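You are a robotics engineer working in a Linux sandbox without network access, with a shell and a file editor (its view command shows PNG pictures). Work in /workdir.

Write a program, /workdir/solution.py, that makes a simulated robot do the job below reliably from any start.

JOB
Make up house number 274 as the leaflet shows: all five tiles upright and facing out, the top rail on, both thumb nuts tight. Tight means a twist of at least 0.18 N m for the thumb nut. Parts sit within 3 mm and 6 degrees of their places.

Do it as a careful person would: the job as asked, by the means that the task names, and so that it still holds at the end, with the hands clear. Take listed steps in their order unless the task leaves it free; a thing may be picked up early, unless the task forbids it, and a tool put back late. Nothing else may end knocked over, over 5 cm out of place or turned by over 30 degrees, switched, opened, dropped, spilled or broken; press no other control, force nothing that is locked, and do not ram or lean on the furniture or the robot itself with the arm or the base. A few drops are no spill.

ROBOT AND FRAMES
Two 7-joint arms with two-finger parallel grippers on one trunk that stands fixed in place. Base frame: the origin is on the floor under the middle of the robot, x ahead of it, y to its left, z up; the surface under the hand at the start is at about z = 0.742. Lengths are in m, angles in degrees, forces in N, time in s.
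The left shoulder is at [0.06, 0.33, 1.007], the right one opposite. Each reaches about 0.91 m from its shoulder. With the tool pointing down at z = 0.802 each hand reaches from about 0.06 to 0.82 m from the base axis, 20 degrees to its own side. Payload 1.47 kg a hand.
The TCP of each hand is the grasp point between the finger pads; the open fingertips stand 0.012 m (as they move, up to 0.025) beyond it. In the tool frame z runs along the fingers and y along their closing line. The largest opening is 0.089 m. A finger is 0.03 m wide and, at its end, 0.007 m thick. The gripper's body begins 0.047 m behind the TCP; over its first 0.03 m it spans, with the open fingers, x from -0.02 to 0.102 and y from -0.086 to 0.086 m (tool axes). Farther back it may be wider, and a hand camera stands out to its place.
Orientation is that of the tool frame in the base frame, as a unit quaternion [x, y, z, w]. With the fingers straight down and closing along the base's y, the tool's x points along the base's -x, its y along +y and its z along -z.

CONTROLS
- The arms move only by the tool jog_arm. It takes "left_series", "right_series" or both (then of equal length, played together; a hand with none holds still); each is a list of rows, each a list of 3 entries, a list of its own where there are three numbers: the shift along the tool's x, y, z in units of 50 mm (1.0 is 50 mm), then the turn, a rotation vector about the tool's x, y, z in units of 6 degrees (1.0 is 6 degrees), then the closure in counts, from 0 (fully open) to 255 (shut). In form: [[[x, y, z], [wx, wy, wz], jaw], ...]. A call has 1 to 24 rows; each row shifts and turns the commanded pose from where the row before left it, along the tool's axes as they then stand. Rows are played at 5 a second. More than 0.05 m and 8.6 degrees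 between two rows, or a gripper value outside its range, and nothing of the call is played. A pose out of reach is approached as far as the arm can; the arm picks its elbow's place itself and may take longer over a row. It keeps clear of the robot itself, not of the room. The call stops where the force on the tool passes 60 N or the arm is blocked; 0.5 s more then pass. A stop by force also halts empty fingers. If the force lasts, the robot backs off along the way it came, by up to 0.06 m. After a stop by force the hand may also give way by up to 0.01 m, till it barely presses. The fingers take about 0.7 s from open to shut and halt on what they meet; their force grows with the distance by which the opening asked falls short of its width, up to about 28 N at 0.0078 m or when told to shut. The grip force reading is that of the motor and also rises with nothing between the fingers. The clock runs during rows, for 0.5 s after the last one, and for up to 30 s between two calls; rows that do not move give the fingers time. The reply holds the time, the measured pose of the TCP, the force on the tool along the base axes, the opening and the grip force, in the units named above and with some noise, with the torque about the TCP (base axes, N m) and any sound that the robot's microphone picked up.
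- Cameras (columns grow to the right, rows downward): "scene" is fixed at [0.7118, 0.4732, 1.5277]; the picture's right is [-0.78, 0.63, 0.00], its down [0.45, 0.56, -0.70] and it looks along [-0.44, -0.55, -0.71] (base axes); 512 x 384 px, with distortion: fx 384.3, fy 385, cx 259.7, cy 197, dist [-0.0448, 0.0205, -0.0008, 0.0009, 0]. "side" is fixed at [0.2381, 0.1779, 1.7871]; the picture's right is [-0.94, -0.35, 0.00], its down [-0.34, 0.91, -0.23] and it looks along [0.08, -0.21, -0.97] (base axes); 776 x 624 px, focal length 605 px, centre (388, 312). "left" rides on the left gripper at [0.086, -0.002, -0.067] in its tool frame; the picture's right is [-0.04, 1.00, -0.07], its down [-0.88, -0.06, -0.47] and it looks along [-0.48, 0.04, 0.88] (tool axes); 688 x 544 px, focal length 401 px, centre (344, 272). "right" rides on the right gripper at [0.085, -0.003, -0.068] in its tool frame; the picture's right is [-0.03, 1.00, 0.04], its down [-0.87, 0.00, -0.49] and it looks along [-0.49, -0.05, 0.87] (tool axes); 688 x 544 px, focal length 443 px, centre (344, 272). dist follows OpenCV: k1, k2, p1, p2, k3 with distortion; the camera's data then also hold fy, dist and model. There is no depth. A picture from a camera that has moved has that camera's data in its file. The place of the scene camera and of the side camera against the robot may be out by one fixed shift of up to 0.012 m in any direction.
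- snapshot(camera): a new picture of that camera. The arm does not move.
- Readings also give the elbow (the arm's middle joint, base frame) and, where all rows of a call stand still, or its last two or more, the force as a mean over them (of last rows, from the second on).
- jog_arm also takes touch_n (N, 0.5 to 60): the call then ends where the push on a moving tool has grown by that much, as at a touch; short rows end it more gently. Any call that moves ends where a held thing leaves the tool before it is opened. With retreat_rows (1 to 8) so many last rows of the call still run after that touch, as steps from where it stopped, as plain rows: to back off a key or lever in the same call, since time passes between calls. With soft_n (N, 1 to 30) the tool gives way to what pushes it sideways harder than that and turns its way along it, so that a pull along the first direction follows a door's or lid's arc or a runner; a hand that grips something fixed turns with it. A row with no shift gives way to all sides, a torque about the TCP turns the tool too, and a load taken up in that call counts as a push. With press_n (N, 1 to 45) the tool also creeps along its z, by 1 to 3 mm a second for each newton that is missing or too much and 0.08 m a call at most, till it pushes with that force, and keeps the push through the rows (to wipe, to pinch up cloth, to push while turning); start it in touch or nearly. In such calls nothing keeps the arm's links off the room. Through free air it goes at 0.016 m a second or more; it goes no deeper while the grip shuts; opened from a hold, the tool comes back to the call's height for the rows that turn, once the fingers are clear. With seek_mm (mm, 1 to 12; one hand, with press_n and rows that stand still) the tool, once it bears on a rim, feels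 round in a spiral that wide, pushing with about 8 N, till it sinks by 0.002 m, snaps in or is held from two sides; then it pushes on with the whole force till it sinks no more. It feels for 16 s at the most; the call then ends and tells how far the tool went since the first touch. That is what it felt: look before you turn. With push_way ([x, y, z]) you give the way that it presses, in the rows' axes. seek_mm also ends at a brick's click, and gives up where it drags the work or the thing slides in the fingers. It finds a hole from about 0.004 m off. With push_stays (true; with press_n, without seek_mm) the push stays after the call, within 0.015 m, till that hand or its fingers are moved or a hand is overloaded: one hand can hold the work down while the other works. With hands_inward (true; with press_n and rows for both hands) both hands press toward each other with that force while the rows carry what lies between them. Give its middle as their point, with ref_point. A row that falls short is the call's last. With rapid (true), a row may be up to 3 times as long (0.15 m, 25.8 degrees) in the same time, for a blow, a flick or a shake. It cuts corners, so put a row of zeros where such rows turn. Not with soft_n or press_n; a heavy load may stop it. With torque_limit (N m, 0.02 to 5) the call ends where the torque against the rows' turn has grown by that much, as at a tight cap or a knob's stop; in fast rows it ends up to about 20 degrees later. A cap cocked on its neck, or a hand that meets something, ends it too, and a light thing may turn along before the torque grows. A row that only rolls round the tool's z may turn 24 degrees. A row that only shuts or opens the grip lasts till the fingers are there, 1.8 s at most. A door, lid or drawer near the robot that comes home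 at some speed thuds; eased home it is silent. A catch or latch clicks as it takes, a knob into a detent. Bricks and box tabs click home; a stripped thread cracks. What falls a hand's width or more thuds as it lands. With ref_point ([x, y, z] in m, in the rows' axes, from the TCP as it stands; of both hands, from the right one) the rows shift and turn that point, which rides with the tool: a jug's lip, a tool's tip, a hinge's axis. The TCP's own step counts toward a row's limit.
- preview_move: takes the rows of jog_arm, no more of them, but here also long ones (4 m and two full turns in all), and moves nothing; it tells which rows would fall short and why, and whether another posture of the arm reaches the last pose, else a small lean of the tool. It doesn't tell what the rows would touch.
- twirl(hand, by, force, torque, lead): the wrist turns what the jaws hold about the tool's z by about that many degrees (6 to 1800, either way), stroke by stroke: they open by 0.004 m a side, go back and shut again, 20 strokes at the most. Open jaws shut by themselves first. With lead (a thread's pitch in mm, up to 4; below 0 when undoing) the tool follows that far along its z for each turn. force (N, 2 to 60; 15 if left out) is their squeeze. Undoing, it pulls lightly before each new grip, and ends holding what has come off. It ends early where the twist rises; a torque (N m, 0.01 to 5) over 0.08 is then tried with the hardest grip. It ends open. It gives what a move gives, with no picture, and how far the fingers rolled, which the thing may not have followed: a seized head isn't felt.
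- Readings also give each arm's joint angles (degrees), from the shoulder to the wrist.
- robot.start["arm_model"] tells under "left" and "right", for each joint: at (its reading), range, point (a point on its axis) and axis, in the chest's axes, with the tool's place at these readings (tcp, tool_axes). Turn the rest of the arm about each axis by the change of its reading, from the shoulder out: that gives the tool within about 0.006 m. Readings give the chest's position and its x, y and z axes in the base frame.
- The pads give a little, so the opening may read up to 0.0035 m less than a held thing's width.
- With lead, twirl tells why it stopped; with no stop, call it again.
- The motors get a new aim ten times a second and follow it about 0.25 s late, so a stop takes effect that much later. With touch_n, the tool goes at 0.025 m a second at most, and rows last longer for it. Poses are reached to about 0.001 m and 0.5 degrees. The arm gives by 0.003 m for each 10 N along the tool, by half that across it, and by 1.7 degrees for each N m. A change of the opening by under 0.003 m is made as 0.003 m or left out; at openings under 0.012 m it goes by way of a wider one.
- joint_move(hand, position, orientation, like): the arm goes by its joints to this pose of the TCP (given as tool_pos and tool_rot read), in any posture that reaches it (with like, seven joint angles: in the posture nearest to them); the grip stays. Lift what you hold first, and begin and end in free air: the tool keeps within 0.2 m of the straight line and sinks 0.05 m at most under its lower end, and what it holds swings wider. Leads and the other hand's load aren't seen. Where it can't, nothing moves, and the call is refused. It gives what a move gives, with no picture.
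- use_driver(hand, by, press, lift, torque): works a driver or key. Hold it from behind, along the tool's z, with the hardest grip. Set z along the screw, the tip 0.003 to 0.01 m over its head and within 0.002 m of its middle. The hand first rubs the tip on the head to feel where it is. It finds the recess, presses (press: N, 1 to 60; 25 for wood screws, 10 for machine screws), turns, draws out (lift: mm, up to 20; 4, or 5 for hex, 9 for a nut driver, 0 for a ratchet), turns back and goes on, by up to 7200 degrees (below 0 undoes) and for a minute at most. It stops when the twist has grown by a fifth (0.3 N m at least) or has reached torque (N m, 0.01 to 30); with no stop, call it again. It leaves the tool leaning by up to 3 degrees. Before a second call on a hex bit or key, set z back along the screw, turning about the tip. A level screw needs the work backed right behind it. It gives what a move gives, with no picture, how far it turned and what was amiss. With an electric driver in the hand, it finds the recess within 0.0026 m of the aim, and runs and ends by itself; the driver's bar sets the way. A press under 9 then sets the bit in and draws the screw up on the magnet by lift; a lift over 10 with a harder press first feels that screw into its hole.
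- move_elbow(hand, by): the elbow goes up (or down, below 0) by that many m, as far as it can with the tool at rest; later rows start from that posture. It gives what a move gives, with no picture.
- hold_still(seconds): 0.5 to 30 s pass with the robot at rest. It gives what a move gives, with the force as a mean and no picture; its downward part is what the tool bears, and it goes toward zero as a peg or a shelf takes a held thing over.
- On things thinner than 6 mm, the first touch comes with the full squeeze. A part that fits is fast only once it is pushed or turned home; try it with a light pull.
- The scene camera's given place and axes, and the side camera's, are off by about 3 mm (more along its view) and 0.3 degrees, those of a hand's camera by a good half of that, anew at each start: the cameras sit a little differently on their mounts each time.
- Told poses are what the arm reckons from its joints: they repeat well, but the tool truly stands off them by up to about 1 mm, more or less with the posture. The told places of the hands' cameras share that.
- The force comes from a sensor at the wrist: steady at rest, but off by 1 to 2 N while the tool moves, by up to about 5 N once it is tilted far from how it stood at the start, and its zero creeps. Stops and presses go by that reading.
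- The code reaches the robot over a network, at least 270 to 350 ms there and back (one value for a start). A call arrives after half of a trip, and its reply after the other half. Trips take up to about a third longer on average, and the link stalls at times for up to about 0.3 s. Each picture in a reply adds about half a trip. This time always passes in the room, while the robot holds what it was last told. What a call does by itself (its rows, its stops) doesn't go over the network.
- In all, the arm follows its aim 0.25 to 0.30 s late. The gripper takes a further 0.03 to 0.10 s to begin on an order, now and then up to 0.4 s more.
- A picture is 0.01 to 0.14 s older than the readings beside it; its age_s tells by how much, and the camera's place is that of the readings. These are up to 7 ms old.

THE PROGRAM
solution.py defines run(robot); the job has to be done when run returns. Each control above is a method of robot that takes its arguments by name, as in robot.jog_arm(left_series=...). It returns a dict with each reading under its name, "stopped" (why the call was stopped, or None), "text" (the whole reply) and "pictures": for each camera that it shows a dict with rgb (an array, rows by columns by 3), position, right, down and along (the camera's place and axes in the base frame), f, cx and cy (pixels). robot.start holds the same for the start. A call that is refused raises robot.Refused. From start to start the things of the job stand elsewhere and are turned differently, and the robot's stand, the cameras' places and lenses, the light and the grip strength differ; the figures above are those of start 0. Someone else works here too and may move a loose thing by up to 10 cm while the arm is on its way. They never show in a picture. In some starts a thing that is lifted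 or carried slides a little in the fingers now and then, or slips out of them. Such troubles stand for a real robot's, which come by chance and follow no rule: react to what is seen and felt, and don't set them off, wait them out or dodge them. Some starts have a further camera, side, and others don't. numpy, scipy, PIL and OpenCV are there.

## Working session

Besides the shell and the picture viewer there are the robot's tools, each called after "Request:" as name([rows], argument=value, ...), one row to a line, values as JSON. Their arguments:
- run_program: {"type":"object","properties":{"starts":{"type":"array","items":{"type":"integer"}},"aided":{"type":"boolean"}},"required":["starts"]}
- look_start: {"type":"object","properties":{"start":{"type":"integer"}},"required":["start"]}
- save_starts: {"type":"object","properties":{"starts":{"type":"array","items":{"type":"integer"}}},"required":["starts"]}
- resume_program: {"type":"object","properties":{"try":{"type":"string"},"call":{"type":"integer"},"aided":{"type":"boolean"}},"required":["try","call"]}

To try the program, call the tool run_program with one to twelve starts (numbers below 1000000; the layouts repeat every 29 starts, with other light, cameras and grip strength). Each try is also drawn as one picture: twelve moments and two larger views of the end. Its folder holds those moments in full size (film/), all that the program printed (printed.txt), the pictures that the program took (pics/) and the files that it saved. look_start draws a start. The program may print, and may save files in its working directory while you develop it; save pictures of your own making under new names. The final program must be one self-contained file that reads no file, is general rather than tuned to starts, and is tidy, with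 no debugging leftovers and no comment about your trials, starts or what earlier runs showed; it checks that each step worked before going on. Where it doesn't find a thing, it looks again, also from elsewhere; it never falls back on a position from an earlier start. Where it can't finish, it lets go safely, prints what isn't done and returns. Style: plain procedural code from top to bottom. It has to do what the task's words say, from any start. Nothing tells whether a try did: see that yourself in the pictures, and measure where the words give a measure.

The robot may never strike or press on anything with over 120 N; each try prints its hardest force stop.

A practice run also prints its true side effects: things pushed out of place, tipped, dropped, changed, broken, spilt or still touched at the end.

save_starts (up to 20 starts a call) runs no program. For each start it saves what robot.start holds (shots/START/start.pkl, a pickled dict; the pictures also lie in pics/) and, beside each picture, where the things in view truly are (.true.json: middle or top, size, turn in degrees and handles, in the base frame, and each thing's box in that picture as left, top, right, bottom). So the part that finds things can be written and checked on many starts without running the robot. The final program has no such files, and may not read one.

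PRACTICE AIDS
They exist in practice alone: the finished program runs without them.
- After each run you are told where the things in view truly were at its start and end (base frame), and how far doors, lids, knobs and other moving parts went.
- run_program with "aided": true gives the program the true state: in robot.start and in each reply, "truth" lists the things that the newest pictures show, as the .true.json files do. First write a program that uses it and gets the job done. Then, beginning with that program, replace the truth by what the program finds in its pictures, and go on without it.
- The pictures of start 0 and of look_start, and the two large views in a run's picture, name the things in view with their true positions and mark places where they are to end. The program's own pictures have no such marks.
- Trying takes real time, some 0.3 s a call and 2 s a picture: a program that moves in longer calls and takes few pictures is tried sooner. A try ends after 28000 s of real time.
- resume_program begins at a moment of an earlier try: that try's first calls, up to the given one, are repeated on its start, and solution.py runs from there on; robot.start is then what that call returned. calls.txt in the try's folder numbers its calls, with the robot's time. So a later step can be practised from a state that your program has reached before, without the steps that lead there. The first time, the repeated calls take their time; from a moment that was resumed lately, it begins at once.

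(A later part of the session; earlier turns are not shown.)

View /workdir/pics/m.png

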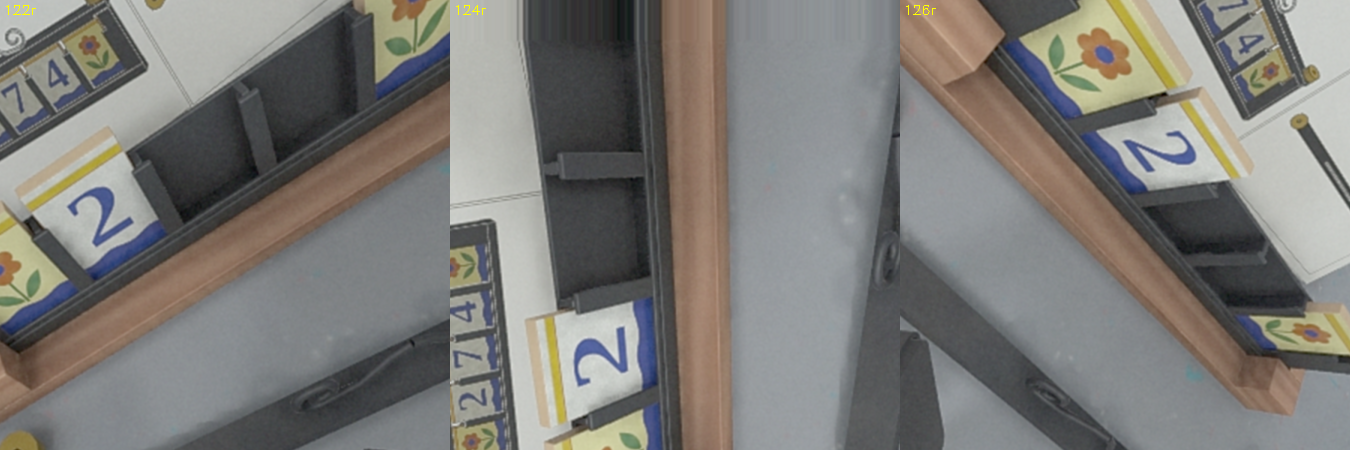

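```bash
cd /workdir && wc -l parts/* && cat parts/00_head.py parts/10_geom.py parts/20_arm.py
```

```text
   29 parts/00_head.py
   68 parts/10_geom.py
  183 parts/20_arm.py
   90 parts/30_shapes.py
  270 parts/40_vision.py
  119 parts/45_move.py
  143 parts/50_find.py
   37 parts/55_survey.py
   70 parts/57_read.py
  119 parts/60_plan.py
  108 parts/62_track.py
  203 parts/65_handle.py
   65 parts/70_job.py
 1504 total
"""Makes up house number 274: five tiles into the frame, the top rail on, two thumb nuts tight."""
import contextlib
import itertools

import cv2
import numpy as np
from scipy.sparse.csgraph import shortest_path
from scipy.spatial import cKDTree
from scipy.spatial.transform import Rotation

NUMBER = ("sprig", "2", "7", "4", "sprig")
HANDS = ("left", "right")
X, Y, Z = np.eye(3)
DOWN = np.diag([1.0, -1.0, -1.0])
OPEN = 0.0889
MM = 0.001
TABLE = 0.742
FOREARM_KINK = 12.5
EASY_POSTURE = [-20, -42, 0, 126, 0, 95, 0]
# Twists (N m) at which a nut is taken as tight; the lower ones are for pads that slip first.
TWISTS = (0.28, 0.25, 0.22, 0.22)
OVERVIEW_SHIFTS = ((0, 0, 0), (-0.05, -0.09, 0.02), (-0.02, 0.09, 0))

# The link to the robot, its newest readings and what is known about its arms and cameras.
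rig = {}
# What has been found on the table.
world = {}


# ---------------------------------------------------------------- geometry

def turn(vector):
    return Rotation.from_rotvec(vector).as_matrix()


def turn_about(axis, degrees):
    return turn(np.radians(degrees) * np.asarray(axis, float))


def rotvec(rotation):
    return Rotation.from_matrix(rotation).as_rotvec()


def pose(position=(0, 0, 0), rotation=np.eye(3)):
    matrix = np.eye(4)
    matrix[:3, :3] = rotation
    matrix[:3, 3] = position
    return matrix


def inverse(matrix):
    return pose(-matrix[:3, :3].T @ matrix[:3, 3], matrix[:3, :3].T)


def apply(matrix, points):
    return np.asarray(points) @ matrix[:3, :3].T + matrix[:3, 3]


def shifted(matrix, shift):
    return pose(shift) @ matrix


def spun(matrix, point, degrees):
    """A pose turned about the upright through a point."""
    return pose(point, turn_about(Z, degrees)) @ pose(-point) @ matrix


def norm(vectors):
    return np.linalg.norm(vectors, axis=-1)


def unit(vectors):
    return vectors / np.maximum(norm(vectors), 1e-12)[..., None]


def heading(vector):
    return np.degrees(np.arctan2(vector[1], vector[0]))


def wrapped(degrees, period=360):
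    return (degrees + period / 2) % period - period / 2


def angle_between(a, b):
    return np.degrees(np.arctan2(norm(np.cross(a, b)), np.dot(a, b)))


def gap(a, b):
    """Distance and angle between two poses."""
    return norm(a[:3, 3] - b[:3, 3]), np.degrees(norm(rotvec(a[:3, :3].T @ b[:3, :3])))


def pointing(yaw, lean=0.0, way=0.0):
    """Fingers down, the camera toward yaw, and the fingertips leaning toward the heading way."""
    return turn_about(turn_about(Z, way) @ -Y, lean) @ turn_about(Z, yaw) @ DOWN


# ---------------------------------------------------------------- arms

def set_up(robot):
    start = robot.start
    rig.clear()
    rig.update(robot=robot, readings=start)
    world.clear()
    world.update(scale=1.0, table=TABLE, things=[])
    for hand in HANDS:
        model = start["arm_model"][hand]
        joints = np.array(model["point"])
        to_tool = model["tcp"] - joints[5]
        rig[hand] = {
            "shoulder": joints[1] + start["chest position"],
            "upper": norm(joints[3] - joints[1]),
            "fore": norm(joints[5] - joints[3]),
            "offset": norm(np.cross(to_tool, model["axis"][6])),
            "length": abs(to_tool @ model["axis"][6]),
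            "mount": inverse(tool(hand)) @ camera_pose(start["pictures"][hand]),
            "trim": np.eye(4),
            "aim": tool(hand),
            "opening": OPEN,
            "held": None,
        }


def call(control, **arguments):
    reply = getattr(rig["robot"], control)(**arguments)
    if "left_tool_pos" in reply:
        before = {hand: tool(hand) for hand in HANDS}
        rig["readings"] = reply
        for hand in HANDS:
            if rig[hand]["held"]:
                rig[hand]["held"]["pose"] = tool(hand) @ inverse(before[hand]) @ rig[hand]["held"]["pose"]
    return reply


def reading(hand, name):
    return np.array(rig["readings"][f"{hand}_{name}"])


def tool(hand):
    return pose(reading(hand, "tool_pos"), Rotation.from_quat(reading(hand, "tool_rot")).as_matrix())


def width(hand):
    return float(reading(hand, "grip_width"))


def other(hand):
    return HANDS[1 - HANDS.index(hand)]


def aim(hand):
    """The commanded pose: rows go on from it, and the tool stands within a millimetre of it."""
    if np.any(np.greater(gap(rig[hand]["aim"], tool(hand)), (2.5 * MM, 1.0))):
        rig[hand]["aim"] = tool(hand)
    return rig[hand]["aim"]


def series(hand, poses):
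    """The rows that lead the tool through the poses."""
    closure = int(np.clip(round(255 * (1 - rig[hand]["opening"] / OPEN)), 0, 255))
    steps = [inverse(start) @ end for start, end in zip([aim(hand), *poses], poses)]
    return {f"{hand}_series": [[(step[:3, 3] / 0.05).tolist(), (np.degrees(rotvec(step[:3, :3])) / 6).tolist(), closure]
                               for step in steps]}


def follow(hand, poses, **options):
    """Leads the tool through the poses; returns why it was stopped, or None."""
    for first in range(0, len(poses), 24):
        part = poses[first:first + 24]
        try:
            stopped = call("jog_arm", **series(hand, part), **options)["stopped"]
        except rig["robot"].Refused as refusal:
            return f"refused: {refusal}"
        rig[hand]["aim"] = tool(hand) if stopped or "press_n" in options else part[-1]
        if stopped:
            return stopped
    return None


def glide(hand, target, stride=0.02, **options):
    """A short straight move."""
    start = aim(hand)
    step = inverse(start) @ target
    count = int(max(np.divide(gap(start, target), (stride, 6)))) + 1
    return follow(hand, [start @ pose(t * step[:3, 3], turn(t * rotvec(step[:3, :3])))
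                         for t in np.arange(1, count + 1) / count], **options)


def lift(hand, by, stride=0.02):
    return glide(hand, shifted(aim(hand), by * Z), stride)


def settle(hand, target, spot=np.zeros(3)):
    """Goes the last millimetres to the target, so that above all the spot (tool axes) is in its place."""
    if gap(tool(hand), target)[1] > 0.4:
        glide(hand, target, 0.008)
    shift = apply(target, spot) - apply(tool(hand), spot)
    if norm(shift * [1, 1, 0.5]) > 0.4 * MM:
        glide(hand, pose(tool(hand)[:3, 3] + shift, aim(hand)[:3, :3]), 0.008)


def press_down(hand, force, poses, **options):
    return follow(hand, poses, press_n=force, push_way=(-aim(hand)[2, :3]).tolist(), **options)


def set_jaws(hand, opening):
    rig[hand]["opening"] = min(opening, OPEN)
    follow(hand, [aim(hand)] * 2)


def tip_reach(opening):
    """How far the fingertips stand beyond the TCP; they swing on links as they close."""
    return np.sqrt(0.055 ** 2 - (0.0355 - (OPEN - opening) / 2) ** 2) - 0.030


def wrist(hand, target):
    """The wrist joint's place from the shoulder, with the tool at the target."""
    axis = target[:3, 2]
    root = target[:3, 3] - rig[hand]["length"] * axis - rig[hand]["shoulder"]
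    return root - rig[hand]["offset"] * unit(root - axis * (root @ axis))


def slack(hand, target):
    """How much farther the arm could stretch."""
    return rig[hand]["upper"] + rig[hand]["fore"] - norm(wrist(hand, target))


def lean_and_yaw(hand, target, roll=0.0):
    """Splits an orientation; the yaw is counted so that the last joint stays within half a turn of roll."""
    lean = unit(np.cross(-Z, target[:3, 2])) * np.radians(angle_between(-Z, target[:3, 2]))
    middle = heading(wrist(hand, target)) + roll
    return lean, middle + wrapped(heading(turn(-lean) @ target[:3, 0]) - middle)


def wrist_bend(hand, target):
    """How far the tool points below the line of the forearm, with the elbow up; near 0 the wrist may flip over."""
    joint, upper, fore = wrist(hand, target), rig[hand]["upper"], rig[hand]["fore"]
    dip = np.arccos((joint @ joint + fore ** 2 - upper ** 2) / (2 * norm(joint) * fore)) - np.arcsin(unit(joint)[2])
    return np.degrees(np.arctan2(-target[2, 2], target[:2, 2] @ unit(joint[:2])) - dip) - FOREARM_KINK


def strain(hand, target):
    """How awkward a pose is for the arm: 0 at ease, infinite out of reach."""
    joint, spare = wrist(hand, target), slack(hand, target)
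    apart = norm((target[:3, 3] - rig[other(hand)]["shoulder"])[:2])
    if spare < 0.008 or norm(joint[:2]) < 0.07 or norm(joint) < 0.15 or joint[0] < -0.02 or apart < 0.2:
        return np.inf
    roll = abs(lean_and_yaw(hand, target)[1] - heading(joint))
    excess = np.maximum([(0.07 - spare) / 0.03, (0.26 - norm(joint)) / 0.05, (roll - 100) / 35, (0.4 - apart) / 0.07,
                         (12 - wrist_bend(hand, target)) / 12], 0)
    return np.inf if roll > 155 else excess @ excess


def path(hand, targets, start=None):
    """Poses from the tool's present one through the targets, never across the last joint's stop."""
    roll = 0.0
    if start is None:
        start, roll = aim(hand), reading(hand, "joint angles")[6] * (1 if hand == "left" else -1)
    lean, yaw = lean_and_yaw(hand, start, roll)
    poses = []
    for target in targets:
        end_lean, end_yaw = lean_and_yaw(hand, target)
        shift = target[:3, 3] - start[:3, 3]
        count = int(max(norm(shift) / 0.04, np.hypot(np.degrees(norm(end_lean - lean)), end_yaw - yaw) / 7)) + 1
        for t in np.r_[np.arange(0.5, count) / count, 1]:
            rotation = turn(lean + t * (end_lean - lean)) @ pointing(yaw + t * (end_yaw - yaw))
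            poses.append(pose(start[:3, 3] + t * shift, rotation))
        start, lean, yaw = target, end_lean, end_yaw
    return poses


def raise_elbow(hand):
    """Brings the elbow back up if it has wandered to one side."""
    joint = wrist(hand, tool(hand))
    aside = (reading(hand, "elbow") - rig[hand]["shoulder"]) @ unit(np.cross(Z, joint))
    if abs(aside) > 0.09:
        with contextlib.suppress(rig["robot"].Refused):
            call("move_elbow", hand=hand, by=0.2)
```

```bash
cd /workdir && cat parts/30_shapes.py parts/40_vision.py parts/45_move.py
```

```text
# ---------------------------------------------------------------- shapes of the parts

def inside(boxes, points, margin=0.0):
    low, high = boxes[:, :, 0] - margin, boxes[:, :, 1] + margin
    return ((points[:, None] > low) & (points[:, None] < high)).all(2).any(1)


def box_edges(boxes, count):
    """The real edges of joined boxes, each as rows of point, tangent and the two adjoining normals."""
    edges = []
    for box, axis, i, j in itertools.product(boxes, range(3), (0, 1), (0, 1)):
        along, a, b = np.roll(np.eye(3), -axis, 0)
        length = np.ptp(box[axis])
        steps = np.linspace(box[axis, 0] + MM, box[axis, 1] - MM, count or int(length / (1.5 * MM)) * (length > 4 * MM))
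        points = steps[:, None] * along + a * box[:, i] + b * box[:, j]
        filled = sum(inside(boxes, points + 0.15 * MM * (p * a + q * b)) for p in (-1, 1) for q in (-1, 1))
        edges.append([(point, along, (2 * i - 1) * a, (2 * j - 1) * b) for point in points[filled == 1]])
        edges.append([(point, along, 0 * a, 0 * b) for point in points[filled == 3]])
    return edges


def spokes(count):
    return np.array([turn_about(Z, 360 * k / count) @ X for k in range(count)])


def ring(x, z, radius, cap, wall):
    """Four arcs round an upright axis; cap and wall are the signs of the adjoining faces' normals."""
    return [[((x * X + z * Z + radius * spoke) * MM, np.cross(Z, spoke), cap * Z, spoke if wall else cap * Z)
             for spoke in arc] for arc in np.split(spokes(4 * int(radius) + 8), 4)]


def line(start, end):
    """An edge that shows from every side."""
    return [[(point * MM, unit(np.subtract(end, start)), Z, -Z)
             for point in np.linspace(start, end, int(norm(np.subtract(end, start))) + 4)]]


def as_boxes(spans):
    return np.sort(np.array(spans, float).reshape(-1, 3, 2)) * MM


def shape(spans, outlines=(), bulk=(), count=0):
    """spans: boxes in mm whose edges show, by count points each if given; bulk: boxes that only hide and obstruct."""
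    boxes = as_boxes(spans)
    edges = box_edges(boxes, count) + list(outlines)
    return {"edges": np.array([row for edge in edges for row in edge]),
            "numbers": np.array([number for number, edge in enumerate(edges) for _ in edge]),
            "boxes": np.concatenate([boxes, as_boxes(bulk)])}


def both_ends(*spans):
    return [(side * x0, side * x1, *rest) for x0, x1, *rest in spans for side in (-1, 1)]


# Sizes are nominal, in mm; the whole kit shares one scale, which is measured. x runs along a part,
# y from its front to its back. A tile's origin is its middle, any other part's the middle of its foot.
BAYS = (-112, -56, 0, 56, 112)
SLOTS = (-108, -36, 36, 108)
STUDS = (-150, 150)
BAY_FLOOR, BAY_RIM, POST_TOP, STUD_TOP = 24, 81.5, 104, 122
RAIL_LIP, RAIL_TOP = 3, 11
SLOT_FLOOR, SLOT_RIM = 7, 21

TILE = shape([(-24.85, 24.85, -4, 4, -39.85, 39.85)], count=24)
HOLDER = shape([(-144, 144, -27.9, 27.9, 0, 20.4)])
FRAME = shape([(-180, 180, -35, 35, 0, 11.4), *both_ends((140.4, 180, -35, 35, 11.4, 39.4)),
               (-142.3, 142.3, -8.7, 8.7, 11.4, 24.5), (-142.3, 142.3, 4.7, 7.4, 24.5, 81.3),
               (-142.3, 142.3, -7.3, -5.3, 24.5, 26.6),
               *both_ends((142.3, 157.8, -7.8, 7.8, 11.4, 103.8),
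                          *[(x - 1.9, x + 1.9, -5.3, 4.7, 24.5, 81.3) for x in (28, 84, 140)],
                          *[(x - 4.9, x + 4.9, -7.3, -5.3, 26.6, 81.3) for x in (28, 84, 140)])],
              bulk=both_ends((147, 153, -3, 3, POST_TOP, STUD_TOP)))
RAIL = shape([(-160, 160, -10, 10, 3, 10.9)], ring(-150, 10.6, 3.55, 1, 0) + ring(150, 10.6, 3.55, 1, 0),
             [(-139, 139, -9.5, 9.5, 0, 3), (-48, 48, -2.5, 2.5, 11, 37)])
NUT = shape([], ring(0, 12.8, 12.7, 1, 1) + ring(0, 3.8, 12.7, -1, 1) + ring(0, 12.8, 3.1, 1, 0),
            [(-8.8, 8.8, -8.8, 8.8, 4, 12.5)])
LEAFLET_LEAN = 30
LEAFLET = shape([(-210, 210, 0, 3, 0, 297)])
EASEL = shape([], bulk=[(-230, 230, -4, 30, -10, 315)])
FINGER = shape([], line((-14.7, 0.1, -26), (-14.7, 0.1, -5)) + line((-11, 0.1, -0.86), (11, 0.1, -0.86))
               + line((16, 7, -20), (16, 7, -4)) + line((14.93, 3.2, -1), (14.93, 6.4, -1)),
               [(-14.5, 14.5, 0.2, 6.8, -38, -1), (-9, 9, 7, 13, -38, -7), (-15, 15, 1, 20, -70, -38),
                (-9, 9, 10, 37, -70, -52), (-7, 7, 10, 51, -100, -63)])
PALM = shape([], bulk=[(-22, 24, -52, 52, -77, -46), (-30, 32, -52, 52, -120, -77), (-46, 46, -55, 55, -300, -110),
                       (-60, -24, -20, 20, -120, -76), (30, 100, -22, 22, -135, -85),
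                       (68, 103, -26, 26, -77, -52), (68, 118, -26, 26, -105, -77)])
FOREARM = shape([], bulk=[(-350, 50, -65, 65, -55, 55)])
SLAB = shape([], bulk=[(-500, 1500, -1500, 1500, -100, 0)])


# ---------------------------------------------------------------- pictures

def camera_pose(picture):
    axes = np.column_stack([picture["right"], picture["down"], picture["along"]])
    return pose(picture["position"], Rotation.from_matrix(axes).as_matrix())


def as_view(hand, picture, opening):
    return {"hand": hand, "rgb": np.asarray(picture["rgb"], np.uint8), "f": picture["f"], "opening": opening,
            "centre": np.array([picture["cx"], picture["cy"]]) - 0.5,
            "tool": camera_pose(picture) @ inverse(rig[hand]["mount"])}


def photo(hand):
    return as_view(hand, call("snapshot", camera=hand)["pictures"][hand], width(hand))


def mount(hand):
    return rig[hand]["mount"] @ rig[hand]["trim"]


def camera(view):
    return view["tool"] @ mount(view["hand"])


def project(view, points):
    local = apply(inverse(camera(view)), points)
    return view["centre"] + view["f"] * local[..., :2] / np.maximum(local[..., 2:], 1e-3)


def sample(image, pixels):
    pixels = np.clip(pixels, -9, 9999).astype(np.float32)
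    return np.concatenate([cv2.remap(image, pixels[row:row + 30000], None, cv2.INTER_LINEAR, None, cv2.BORDER_REPLICATE)
                           for row in range(0, len(pixels), 30000)])


def in_picture(view, pixels, border=5):
    return ((pixels > border) & (pixels < np.array(view["rgb"].shape[1::-1]) - 1 - border)).all(-1)


def blurred(image, sigma):
    return cv2.GaussianBlur(image, (0, 0), sigma)


def tones(view):
    """The picture with its dark tones spread, so that edges on black parts count too."""
    if "tones" not in view:
        view["tones"] = blurred(np.sqrt(view["rgb"].astype(np.float32) + 6), 0.7)
    return view["tones"]


def placement(body):
    """Takes the points of a body's shape into the base frame."""
    return body["pose"] @ np.diag([body.get("scale", world["scale"])] * 3 + [1])


def fingers(view):
    """Both fingers as they stand in a view; y points away from the grip and z ends at the tip."""
    place = np.array([0, view["opening"] / 2, tip_reach(view["opening"])])
    return [{"shape": FINGER, "scale": 1.0, "pose": view["tool"] @ pose(rotation=turn_about(Z, half)) @ pose(place)}
            for half in (0, 180)]


def hidden(points, eye, bodies):
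    """Which points a body screens from the eye."""
    screened = np.zeros(len(points), bool)
    for body in bodies:
        to_body = np.linalg.inv(placement(body))
        start = apply(to_body, points).T.copy()
        rate = 1 / (apply(to_body, eye)[:, None] - start + 1e-12)
        for box in body["shape"]["boxes"]:
            low, high = (box[:, :1] + 0.1 * MM - start) * rate, (box[:, 1:] - 0.1 * MM - start) * rate
            screened |= np.minimum(low, high).max(0, initial=0) < np.maximum(low, high).min(0, initial=1)
    return screened


def in_sight(view, points, bodies=()):
    return in_picture(view, project(view, points)) & ~hidden(points, camera(view)[:3, 3], [*bodies, *fingers(view)])


def edges_in_view(body, view, others=(), crowded=False):
    """Points of the shape on edges that the view shows, their normals in the picture and their edges' numbers."""
    eye = camera(view)[:3, 3]
    skip = int(np.clip(norm(body["pose"][:3, 3] - eye) / 0.12, 1, 3)) if len(body["shape"]["edges"]) > 600 else 1
    edges, numbers = body["shape"]["edges"][::skip], body["shape"]["numbers"][::skip]
    points = apply(placement(body), edges[:, 0])
    tangents, first, second = (edges[:, k] @ body["pose"][:3, :3].T for k in (1, 2, 3))
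    sight = unit(eye - points)
    facing = ((first * sight).sum(1) >= 0).astype(int) + ((second * sight).sum(1) >= 0)
    keep = (facing > 0) & (np.abs((tangents * sight).sum(1)) < 0.97) & in_picture(view, project(view, points))
    keep[keep] = in_sight(view, points[keep], [body, *(item for item in others if item is not body)])
    pixels = project(view, points[keep])
    normals = unit(project(view, points[keep] + MM * tangents[keep]) - pixels)[:, ::-1] * [1, -1]
    clear = np.ones(len(pixels), bool)
    if not crowded and len(pixels):
        i, j = cKDTree(pixels).query_pairs(4.5, output_type="ndarray").T
        apart = np.abs(((pixels[i] - pixels[j]) * normals[i]).sum(1))
        clash = (np.abs((normals[i] * normals[j]).sum(1)) > 0.995) & (apart > 0.4) & (apart < 3)
        clear[np.r_[i[clash], j[clash]]] = False
        clear |= facing[keep] == 1
    return edges[keep, 0][clear], normals[clear], numbers[keep][clear]


def nearest_edges(view, pixels, normals, radius):
    """How far along each normal the picture has an edge (pixels), and how clear it is (0 to 1)."""
    steps = np.arange(-radius - 1, radius + 1.01, 0.5)
    line = pixels[:, None] + steps[:, None] * normals[:, None]
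    tangents = (normals[:, ::-1] * [1, -1])[:, None]
    profile = sum(sample(tones(view), line + k * tangents) for k in (-2, -1, 0, 1, 2)) / 5
    slope = norm(profile[:, 2:] - profile[:, :-2])
    before, middle, after = slope[:, :-2], slope[:, 1:-1], slope[:, 2:]
    merit = np.sqrt(middle) * np.exp(-0.5 * (steps[2:-2] / (0.8 * radius)) ** 2) * (middle >= before) * (middle > after)
    best = np.arange(len(pixels)), merit.argmax(1)
    before, middle, after = before[best], middle[best], after[best]
    offsets = steps[2:-2][best[1]] + np.clip(0.25 * (before - after) / np.minimum(before - 2 * middle + after, -1e-6), -1, 1)
    return offsets, (merit[best] > 0) * middle ** 2 / (middle ** 2 + 0.3 ** 2)


# ---------------------------------------------------------------- fitting shapes to pictures

def spread(x, y, z, about_x, about_y, about_z):
    """Uncertainty along and about a body's own axes, from mm and degrees."""
    return np.maximum(np.r_[np.array([x, y, z]) * MM, np.radians([about_x, about_y, about_z])], 1e-7)


def nudge(change, pivot=np.zeros(3)):
    return pose(change[:3] + pivot, turn(change[3:6])) @ pose(-pivot)


def edge_field(view, sigma):
    """Blurred strength of the picture's edges by their doubled direction."""
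    if sigma not in view:
        dx, dy = (cv2.Sobel(tones(view), cv2.CV_32F, k, 1 - k, scale=0.125) for k in (1, 0))
        xx, yy, xy = (dx * dx).sum(2), (dy * dy).sum(2), (dx * dy).sum(2)
        power = xx + yy + 1e-9
        field = np.dstack([xx - yy, 2 * xy]) / (power + 0.6 * np.sqrt(power))[..., None]
        view[sigma] = blurred(field, sigma) * max(1.0, sigma / 1.5)
    return view[sigma]


def search(body, views, sigmas, others=(), pivot=np.zeros(3), blurs=(6, 6, 3, 3, 1.5, 1.5, 0.6), count=300):
    """Coarse fit: draws poses round the best ones so far, against ever sharper edges."""
    random = np.random.default_rng(0)
    start, mean, covariance = body["pose"], np.zeros(6), np.eye(6)
    for sigma in blurs:
        draws = mean + random.standard_normal((count, 6)) @ np.linalg.cholesky(covariance).T
        draws[0] = mean
        turns = turn(draws[:, 3:] * sigmas[3:]).transpose(0, 2, 1)
        total, used = np.zeros(count), 1
        for view in views:
            local, normals, _ = edges_in_view(body, view, others, crowded=True)
            if len(local) < 8:
                continue
            local, (nx, ny) = local[::len(local) // 400 + 1], normals[::len(local) // 400 + 1].T
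            points = (local * body.get("scale", world["scale"]) - pivot) @ turns + pivot + (draws * sigmas)[:, None, :3]
            field = sample(edge_field(view, sigma), project(view, apply(start, points)))
            total += np.maximum(field[..., 0] * (nx * nx - ny * ny) + field[..., 1] * 2 * nx * ny, 0).sum(1)
            used += len(local)
        best = draws[np.argsort(0.001 * (draws ** 2) @ (sigmas > 1e-6) - total / used)[:count // 12]]
        mean = best[:3].mean(0)
        covariance = (best - mean).T @ (best - mean) / len(best) + 0.05 * covariance
        body["pose"] = start @ nudge(mean * sigmas, pivot)


def edge_terms(body, view, seen, radius):
    """Offsets to the picture's edges, their weights, the points and the offsets' rates by those points.

    The points of one edge share its error in the model, so a long edge counts little more than a short one.
    """
    local, normals, numbers = seen
    points = apply(placement(body), local)
    offsets, clarity = nearest_edges(view, project(view, points), normals, radius)
    seen_at = apply(inverse(camera(view)), points)
    rates = np.c_[normals, -(normals * seen_at[:, :2]).sum(1) / seen_at[:, 2]] * view["f"] / seen_at[:, 2:]
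    shared = 0.15 ** 2 + (0.12 * MM * view["f"] / seen_at[:, 2]) ** 2
    weights = clarity / (1 + offsets ** 2 / (shared + (0.3 * radius) ** 2))
    weights /= 0.6 + shared * np.bincount(numbers, weights)[numbers]
    return offsets, weights, points, rates @ camera(view)[:3, :3].T


def twist_rates(points, rates, frame):
    return np.c_[rates @ frame[:3, :3], np.cross(points - frame[:3, 3], rates) @ frame[:3, :3]]


def refine(body, views, sigmas, others=(), pivot=np.zeros(3), radii=(4, 2.5, 2), expected=None):
    """Fine fit by least squares on the edges, held to the expected pose where the pictures say little."""
    anchor = (body["pose"] if expected is None else expected) @ pose(pivot)
    for radius in radii:
        sights = [(view, edges_in_view(body, view, others)) for view in views]
        for _ in range(3):
            centre = body["pose"] @ pose(pivot)
            moved = inverse(anchor) @ centre
            matrix, pull = np.diag(sigmas ** -2.0), -np.r_[moved[:3, 3], rotvec(moved[:3, :3])] / sigmas ** 2
            for view, seen in sights:
                if len(seen[0]):
                    offsets, weights, points, rates = edge_terms(body, view, seen, radius)
                    slopes = twist_rates(points, rates, centre)
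                    matrix += slopes.T * weights @ slopes
                    pull += slopes.T @ (weights * offsets)
            body["pose"] = body["pose"] @ nudge(np.linalg.solve(matrix, pull), pivot)


def agreement(body, views, others=()):
    """How well the pictures bear out a body's edges, from 0 to 1."""
    total, count = 0.0, 0
    for view in views:
        local, normals, _ = edges_in_view(body, view, others)
        if len(local):
            offsets, clarity = nearest_edges(view, project(view, apply(placement(body), local)), normals, 3)
            total += (clarity * np.exp(-0.5 * (offsets / 1.2) ** 2)).sum()
            count += len(local)
    return total / (count + 10)


def calibrate(bodies, views, radii=(5, 3, 2, 2)):
    """Fits the cameras' mounts, the parts' common scale and the table's height along with standing bodies.

    The fingers tie each camera to its tool; each view's own pose may give a little.
    """
    sigmas = np.r_[0.05, 0.01, np.tile(spread(2, 2, 4, 0.2, 0.2, 0.2), 2),
                   np.tile(spread(9, 9, 0.1, 0.03, 0.03, 5), len(bodies)),
                   np.tile(spread(0.3, 0.3, 0.3, 0.04, 0.04, 0.04), len(views))]
    slots = np.arange(2, len(sigmas)).reshape(-1, 6)
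    total = np.zeros(len(sigmas))
    for hand, slot in zip(HANDS, slots):
        total[slot] = np.r_[rig[hand]["trim"][:3, 3], rotvec(rig[hand]["trim"][:3, :3])]
    views = [dict(view, tones=tones(view)) for view in views]
    for radius in radii:
        sights = [[edges_in_view(body, view, world["things"]) for body in bodies + fingers(view)] for view in views]
        for _ in range(3):
            matrix, pull = np.diag(sigmas ** -2.0), -total / sigmas ** 2
            for view, view_slot, sight in zip(views, slots[2 + len(bodies):], sights):
                for index, (body, seen) in enumerate(zip(bodies + fingers(view), sight)):
                    if not len(seen[0]):
                        continue
                    offsets, weights, points, rates = edge_terms(body, view, seen, radius)
                    slopes, where = -twist_rates(points, rates, camera(view)), slots[HANDS.index(view["hand"])]
                    if index < len(bodies):
                        slopes = np.c_[slopes, ((points - body["pose"][:3, 3]) * rates).sum(1), rates[:, 2],
                                       twist_rates(points, rates, body["pose"]), -twist_rates(points, rates, view["tool"])]
                        where = np.r_[where, 0, 1, slots[2 + index], view_slot]
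                    matrix[np.ix_(where, where)] += slopes.T * weights @ slopes
                    pull[where] += slopes.T @ (weights * offsets)
            step = np.linalg.solve(matrix, pull)
            total += step
            world["scale"] *= 1 + step[0]
            world["table"] += step[1]
            for hand, slot in zip(HANDS, slots):
                rig[hand]["trim"] = rig[hand]["trim"] @ nudge(step[slot])
            for body, slot in zip(bodies, slots[2:]):
                body["pose"] = shifted(body["pose"] @ nudge(step[slot]), step[1] * Z)
            for view, slot in zip(views, slots[2 + len(bodies):]):
                view["tool"] = view["tool"] @ nudge(step[slot])


def trim_by_fingers(hand, views):
    """Shifts a camera's mount till both fingers stand where its pictures show them."""
    views = [view for view in views if view["hand"] == hand]
    for step, sigma in ((1.2 * MM, 3), (0.3 * MM, 1.5)):
        shifts = step * np.array(list(itertools.product(range(-6, 7), range(-6, 7), range(-10, 11))))
        total = -0.2 * (norm(shifts) / (3 * MM)) ** 2
        field = sum(edge_field(view, sigma) for view in views) / len(views)
        for finger in fingers(views[0]):
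            local, normals, _ = edges_in_view(finger, views[0])
            points = apply(placement(finger), local) - (shifts @ camera(views[0])[:3, :3].T)[:, None]
            nx, ny = normals.T
            total += (sample(field, project(views[0], points)) * np.c_[nx * nx - ny * ny, 2 * nx * ny]).sum((1, 2))
        rig[hand]["trim"] = rig[hand]["trim"] @ pose(shifts[total.argmax()])


# ---------------------------------------------------------------- moving among the things

def everything(*but):
    return [body for body in world["things"] if not any(body is item for item in but)]


def of_shape(outline):
    return [body for body in world["things"] if body["shape"] is outline]


def solids(bodies):
    """Middles and half axes of the bodies' boxes in the base frame."""
    placed = [(placement(body), body["shape"]["boxes"]) for body in bodies]
    return (np.concatenate([apply(matrix, boxes.mean(2)) for matrix, boxes in placed]),
            np.concatenate([np.diff(boxes) / 2 * matrix[:3, :3].T for matrix, boxes in placed]))


def clearance(movers, obstacles):
    """A lower bound, by separating axes, of the movers' distance from the obstacles and the table."""
    table = {"shape": SLAB, "pose": pose(world["table"] * Z)}
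    (a, a_axes), (b, b_axes) = solids(movers), solids([table, *obstacles])
    i, j = np.nonzero((np.abs(a[:, None] - b) < np.abs(a_axes).sum(1)[:, None] + np.abs(b_axes).sum(1) + 0.04).all(2))
    both = np.concatenate([a_axes[i], b_axes[j]], 1)
    ways = unit(np.concatenate([both, np.cross(a_axes[i][:, :, None], b_axes[j][:, None]).reshape(-1, 9, 3)], 1))
    apart = np.abs(ways @ (a[i] - b[j])[..., None])[..., 0] - np.abs(ways @ both.transpose(0, 2, 1)).sum(2)
    return np.where(norm(ways) > 0.99, apart, -1).max(1).min(initial=0.04)


def gripper(hand, target, opening):
    joint = wrist(hand, target)
    forearm = pose(rig[hand]["shoulder"] + joint, turn_about(Z, heading(joint)))
    return fingers({"tool": target, "opening": opening}) + [{"shape": PALM, "scale": 1.0, "pose": target},
                                                            {"shape": FOREARM, "scale": 1.0, "pose": forearm}]


def room(hand, target):
    """The clearance that the hand, with what it holds, would have at the target."""
    held = rig[hand]["held"]
    load = [dict(held, pose=target @ inverse(tool(hand)) @ held["pose"])] if held else []
    return clearance(gripper(hand, target, max(width(hand), rig[hand]["opening"])) + load, everything(held))


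def aloft(hand, target, level, back=0.0):
    """The target raised to a level, and drawn toward the shoulder by back or as far as the reach demands."""
    inward = -unit(wrist(hand, target) * (X + Y))
    target = shifted(target, (level - target[2, 3]) * Z + back * inward * (slack(hand, target) < 0.25))
    drawn = [shifted(target, step * inward) for step in np.arange(0, 0.3, 0.005)]
    return next((place for place in drawn if slack(hand, place) > 0.02), target)


def travel(hand, target):
    """Goes to the target by the lowest route that keeps clear of everything; tells whether it got there."""
    ends = [(end, room(hand, end) - 2 * MM) for end in (tool(hand), target)]
    near = bool(gap(tool(hand), target)[0] < 0.08)
    top = max(tool(hand)[2, 3], target[2, 3], 0 if near else world["table"] + (0.2 if rig[hand]["held"] else 0.15))
    routes = [[]] * near + [[aloft(hand, end, top + rise, back) for end, _ in ends]
                            for rise in (0, 0.04, 0.08, 0.14, 0.2, 0.28) if top + rise < 1.25 for back in (0, 0.09)]
    best, most = None, -np.inf
    for route in routes:
        poses = path(hand, route + [target])
        spare = min(room(hand, step) - min(0.02, *(free + 0.25 * gap(step, end)[0] for end, free in ends))
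                    for step in poses)
        if spare > most:
            best, most = poses, spare
        if spare > 0:
            break
    if most < -0.016 or follow(hand, best):
        return False
    raise_elbow(hand)
    return np.all(np.less(gap(tool(hand), target), (0.006, 2.5)))


def resting(hand):
    side = 1 if hand == "left" else -1
    return pose(rig[hand]["shoulder"] + [0.22, side * 0.15, 0.11], pointing(side * 20))


def park(hand):
    for _ in range(2):
        if gap(tool(hand), resting(hand))[0] > 0.02:
            travel(hand, resting(hand))


def get_ready(hand, opening):
    """Clears the way for an empty hand, and unwinds its arm if the shoulder or the wrist has flipped over."""
    park(other(hand))
    if np.any(np.abs(reading(hand, "joint angles")[[0, 2, 4]]) > (145, 125, 115)):
        park(hand)
        if room(hand, tool(hand)) > 0.03 and tool(hand)[2, 3] > world["table"] + 0.25:
            with contextlib.suppress(rig["robot"].Refused):
                call("joint_move", hand=hand, position=resting(hand)[:3, 3].tolist(), like=EASY_POSTURE,
                     orientation=Rotation.from_matrix(resting(hand)[:3, :3]).as_quat().tolist())
    rig[hand]["opening"] = opening


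def viewpoints(hands, point, toward, distance):
    """Hands and free poses from which they see the point, as nearly as may be from that direction."""
    options = []
    leans = [(0, 0), (-15, 0), (15, 0), (30, 0), (45, 0), (25, 70), (25, -70)]
    for hand, yaw, (lean, way), far in itertools.product(hands, range(-150, 151, 30), leans, (1, 1.3, 1.8)):
        outward = heading(point - rig[hand]["shoulder"])
        rotation = pointing(outward + yaw, lean, outward + way)
        ray = rotation @ mount(hand)[:3, :3] @ unit(Z - 0.15 * Y)
        target = pose(point - far * distance * ray - rotation @ mount(hand)[:3, 3], rotation)
        cost = (angle_between(-ray, toward) / 14) ** 2 + 5 * far + np.dot(gap(tool(hand), target), (2, 0.006))
        options.append((cost + strain(hand, target), hand, target))
    for cost, hand, target in sorted(options, key=lambda option: option[0]):
        if cost < np.inf and room(hand, target) > 0.025:
            yield hand, target


def look_at(point, toward, distance, hands=HANDS):
    for hand, target in itertools.islice(viewpoints(hands, point, toward, distance), 4):
        get_ready(hand, OPEN)
        if travel(hand, target):
            return photo(hand)
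    raise RuntimeError("no hand gets to a place from which it could see the parts")
```

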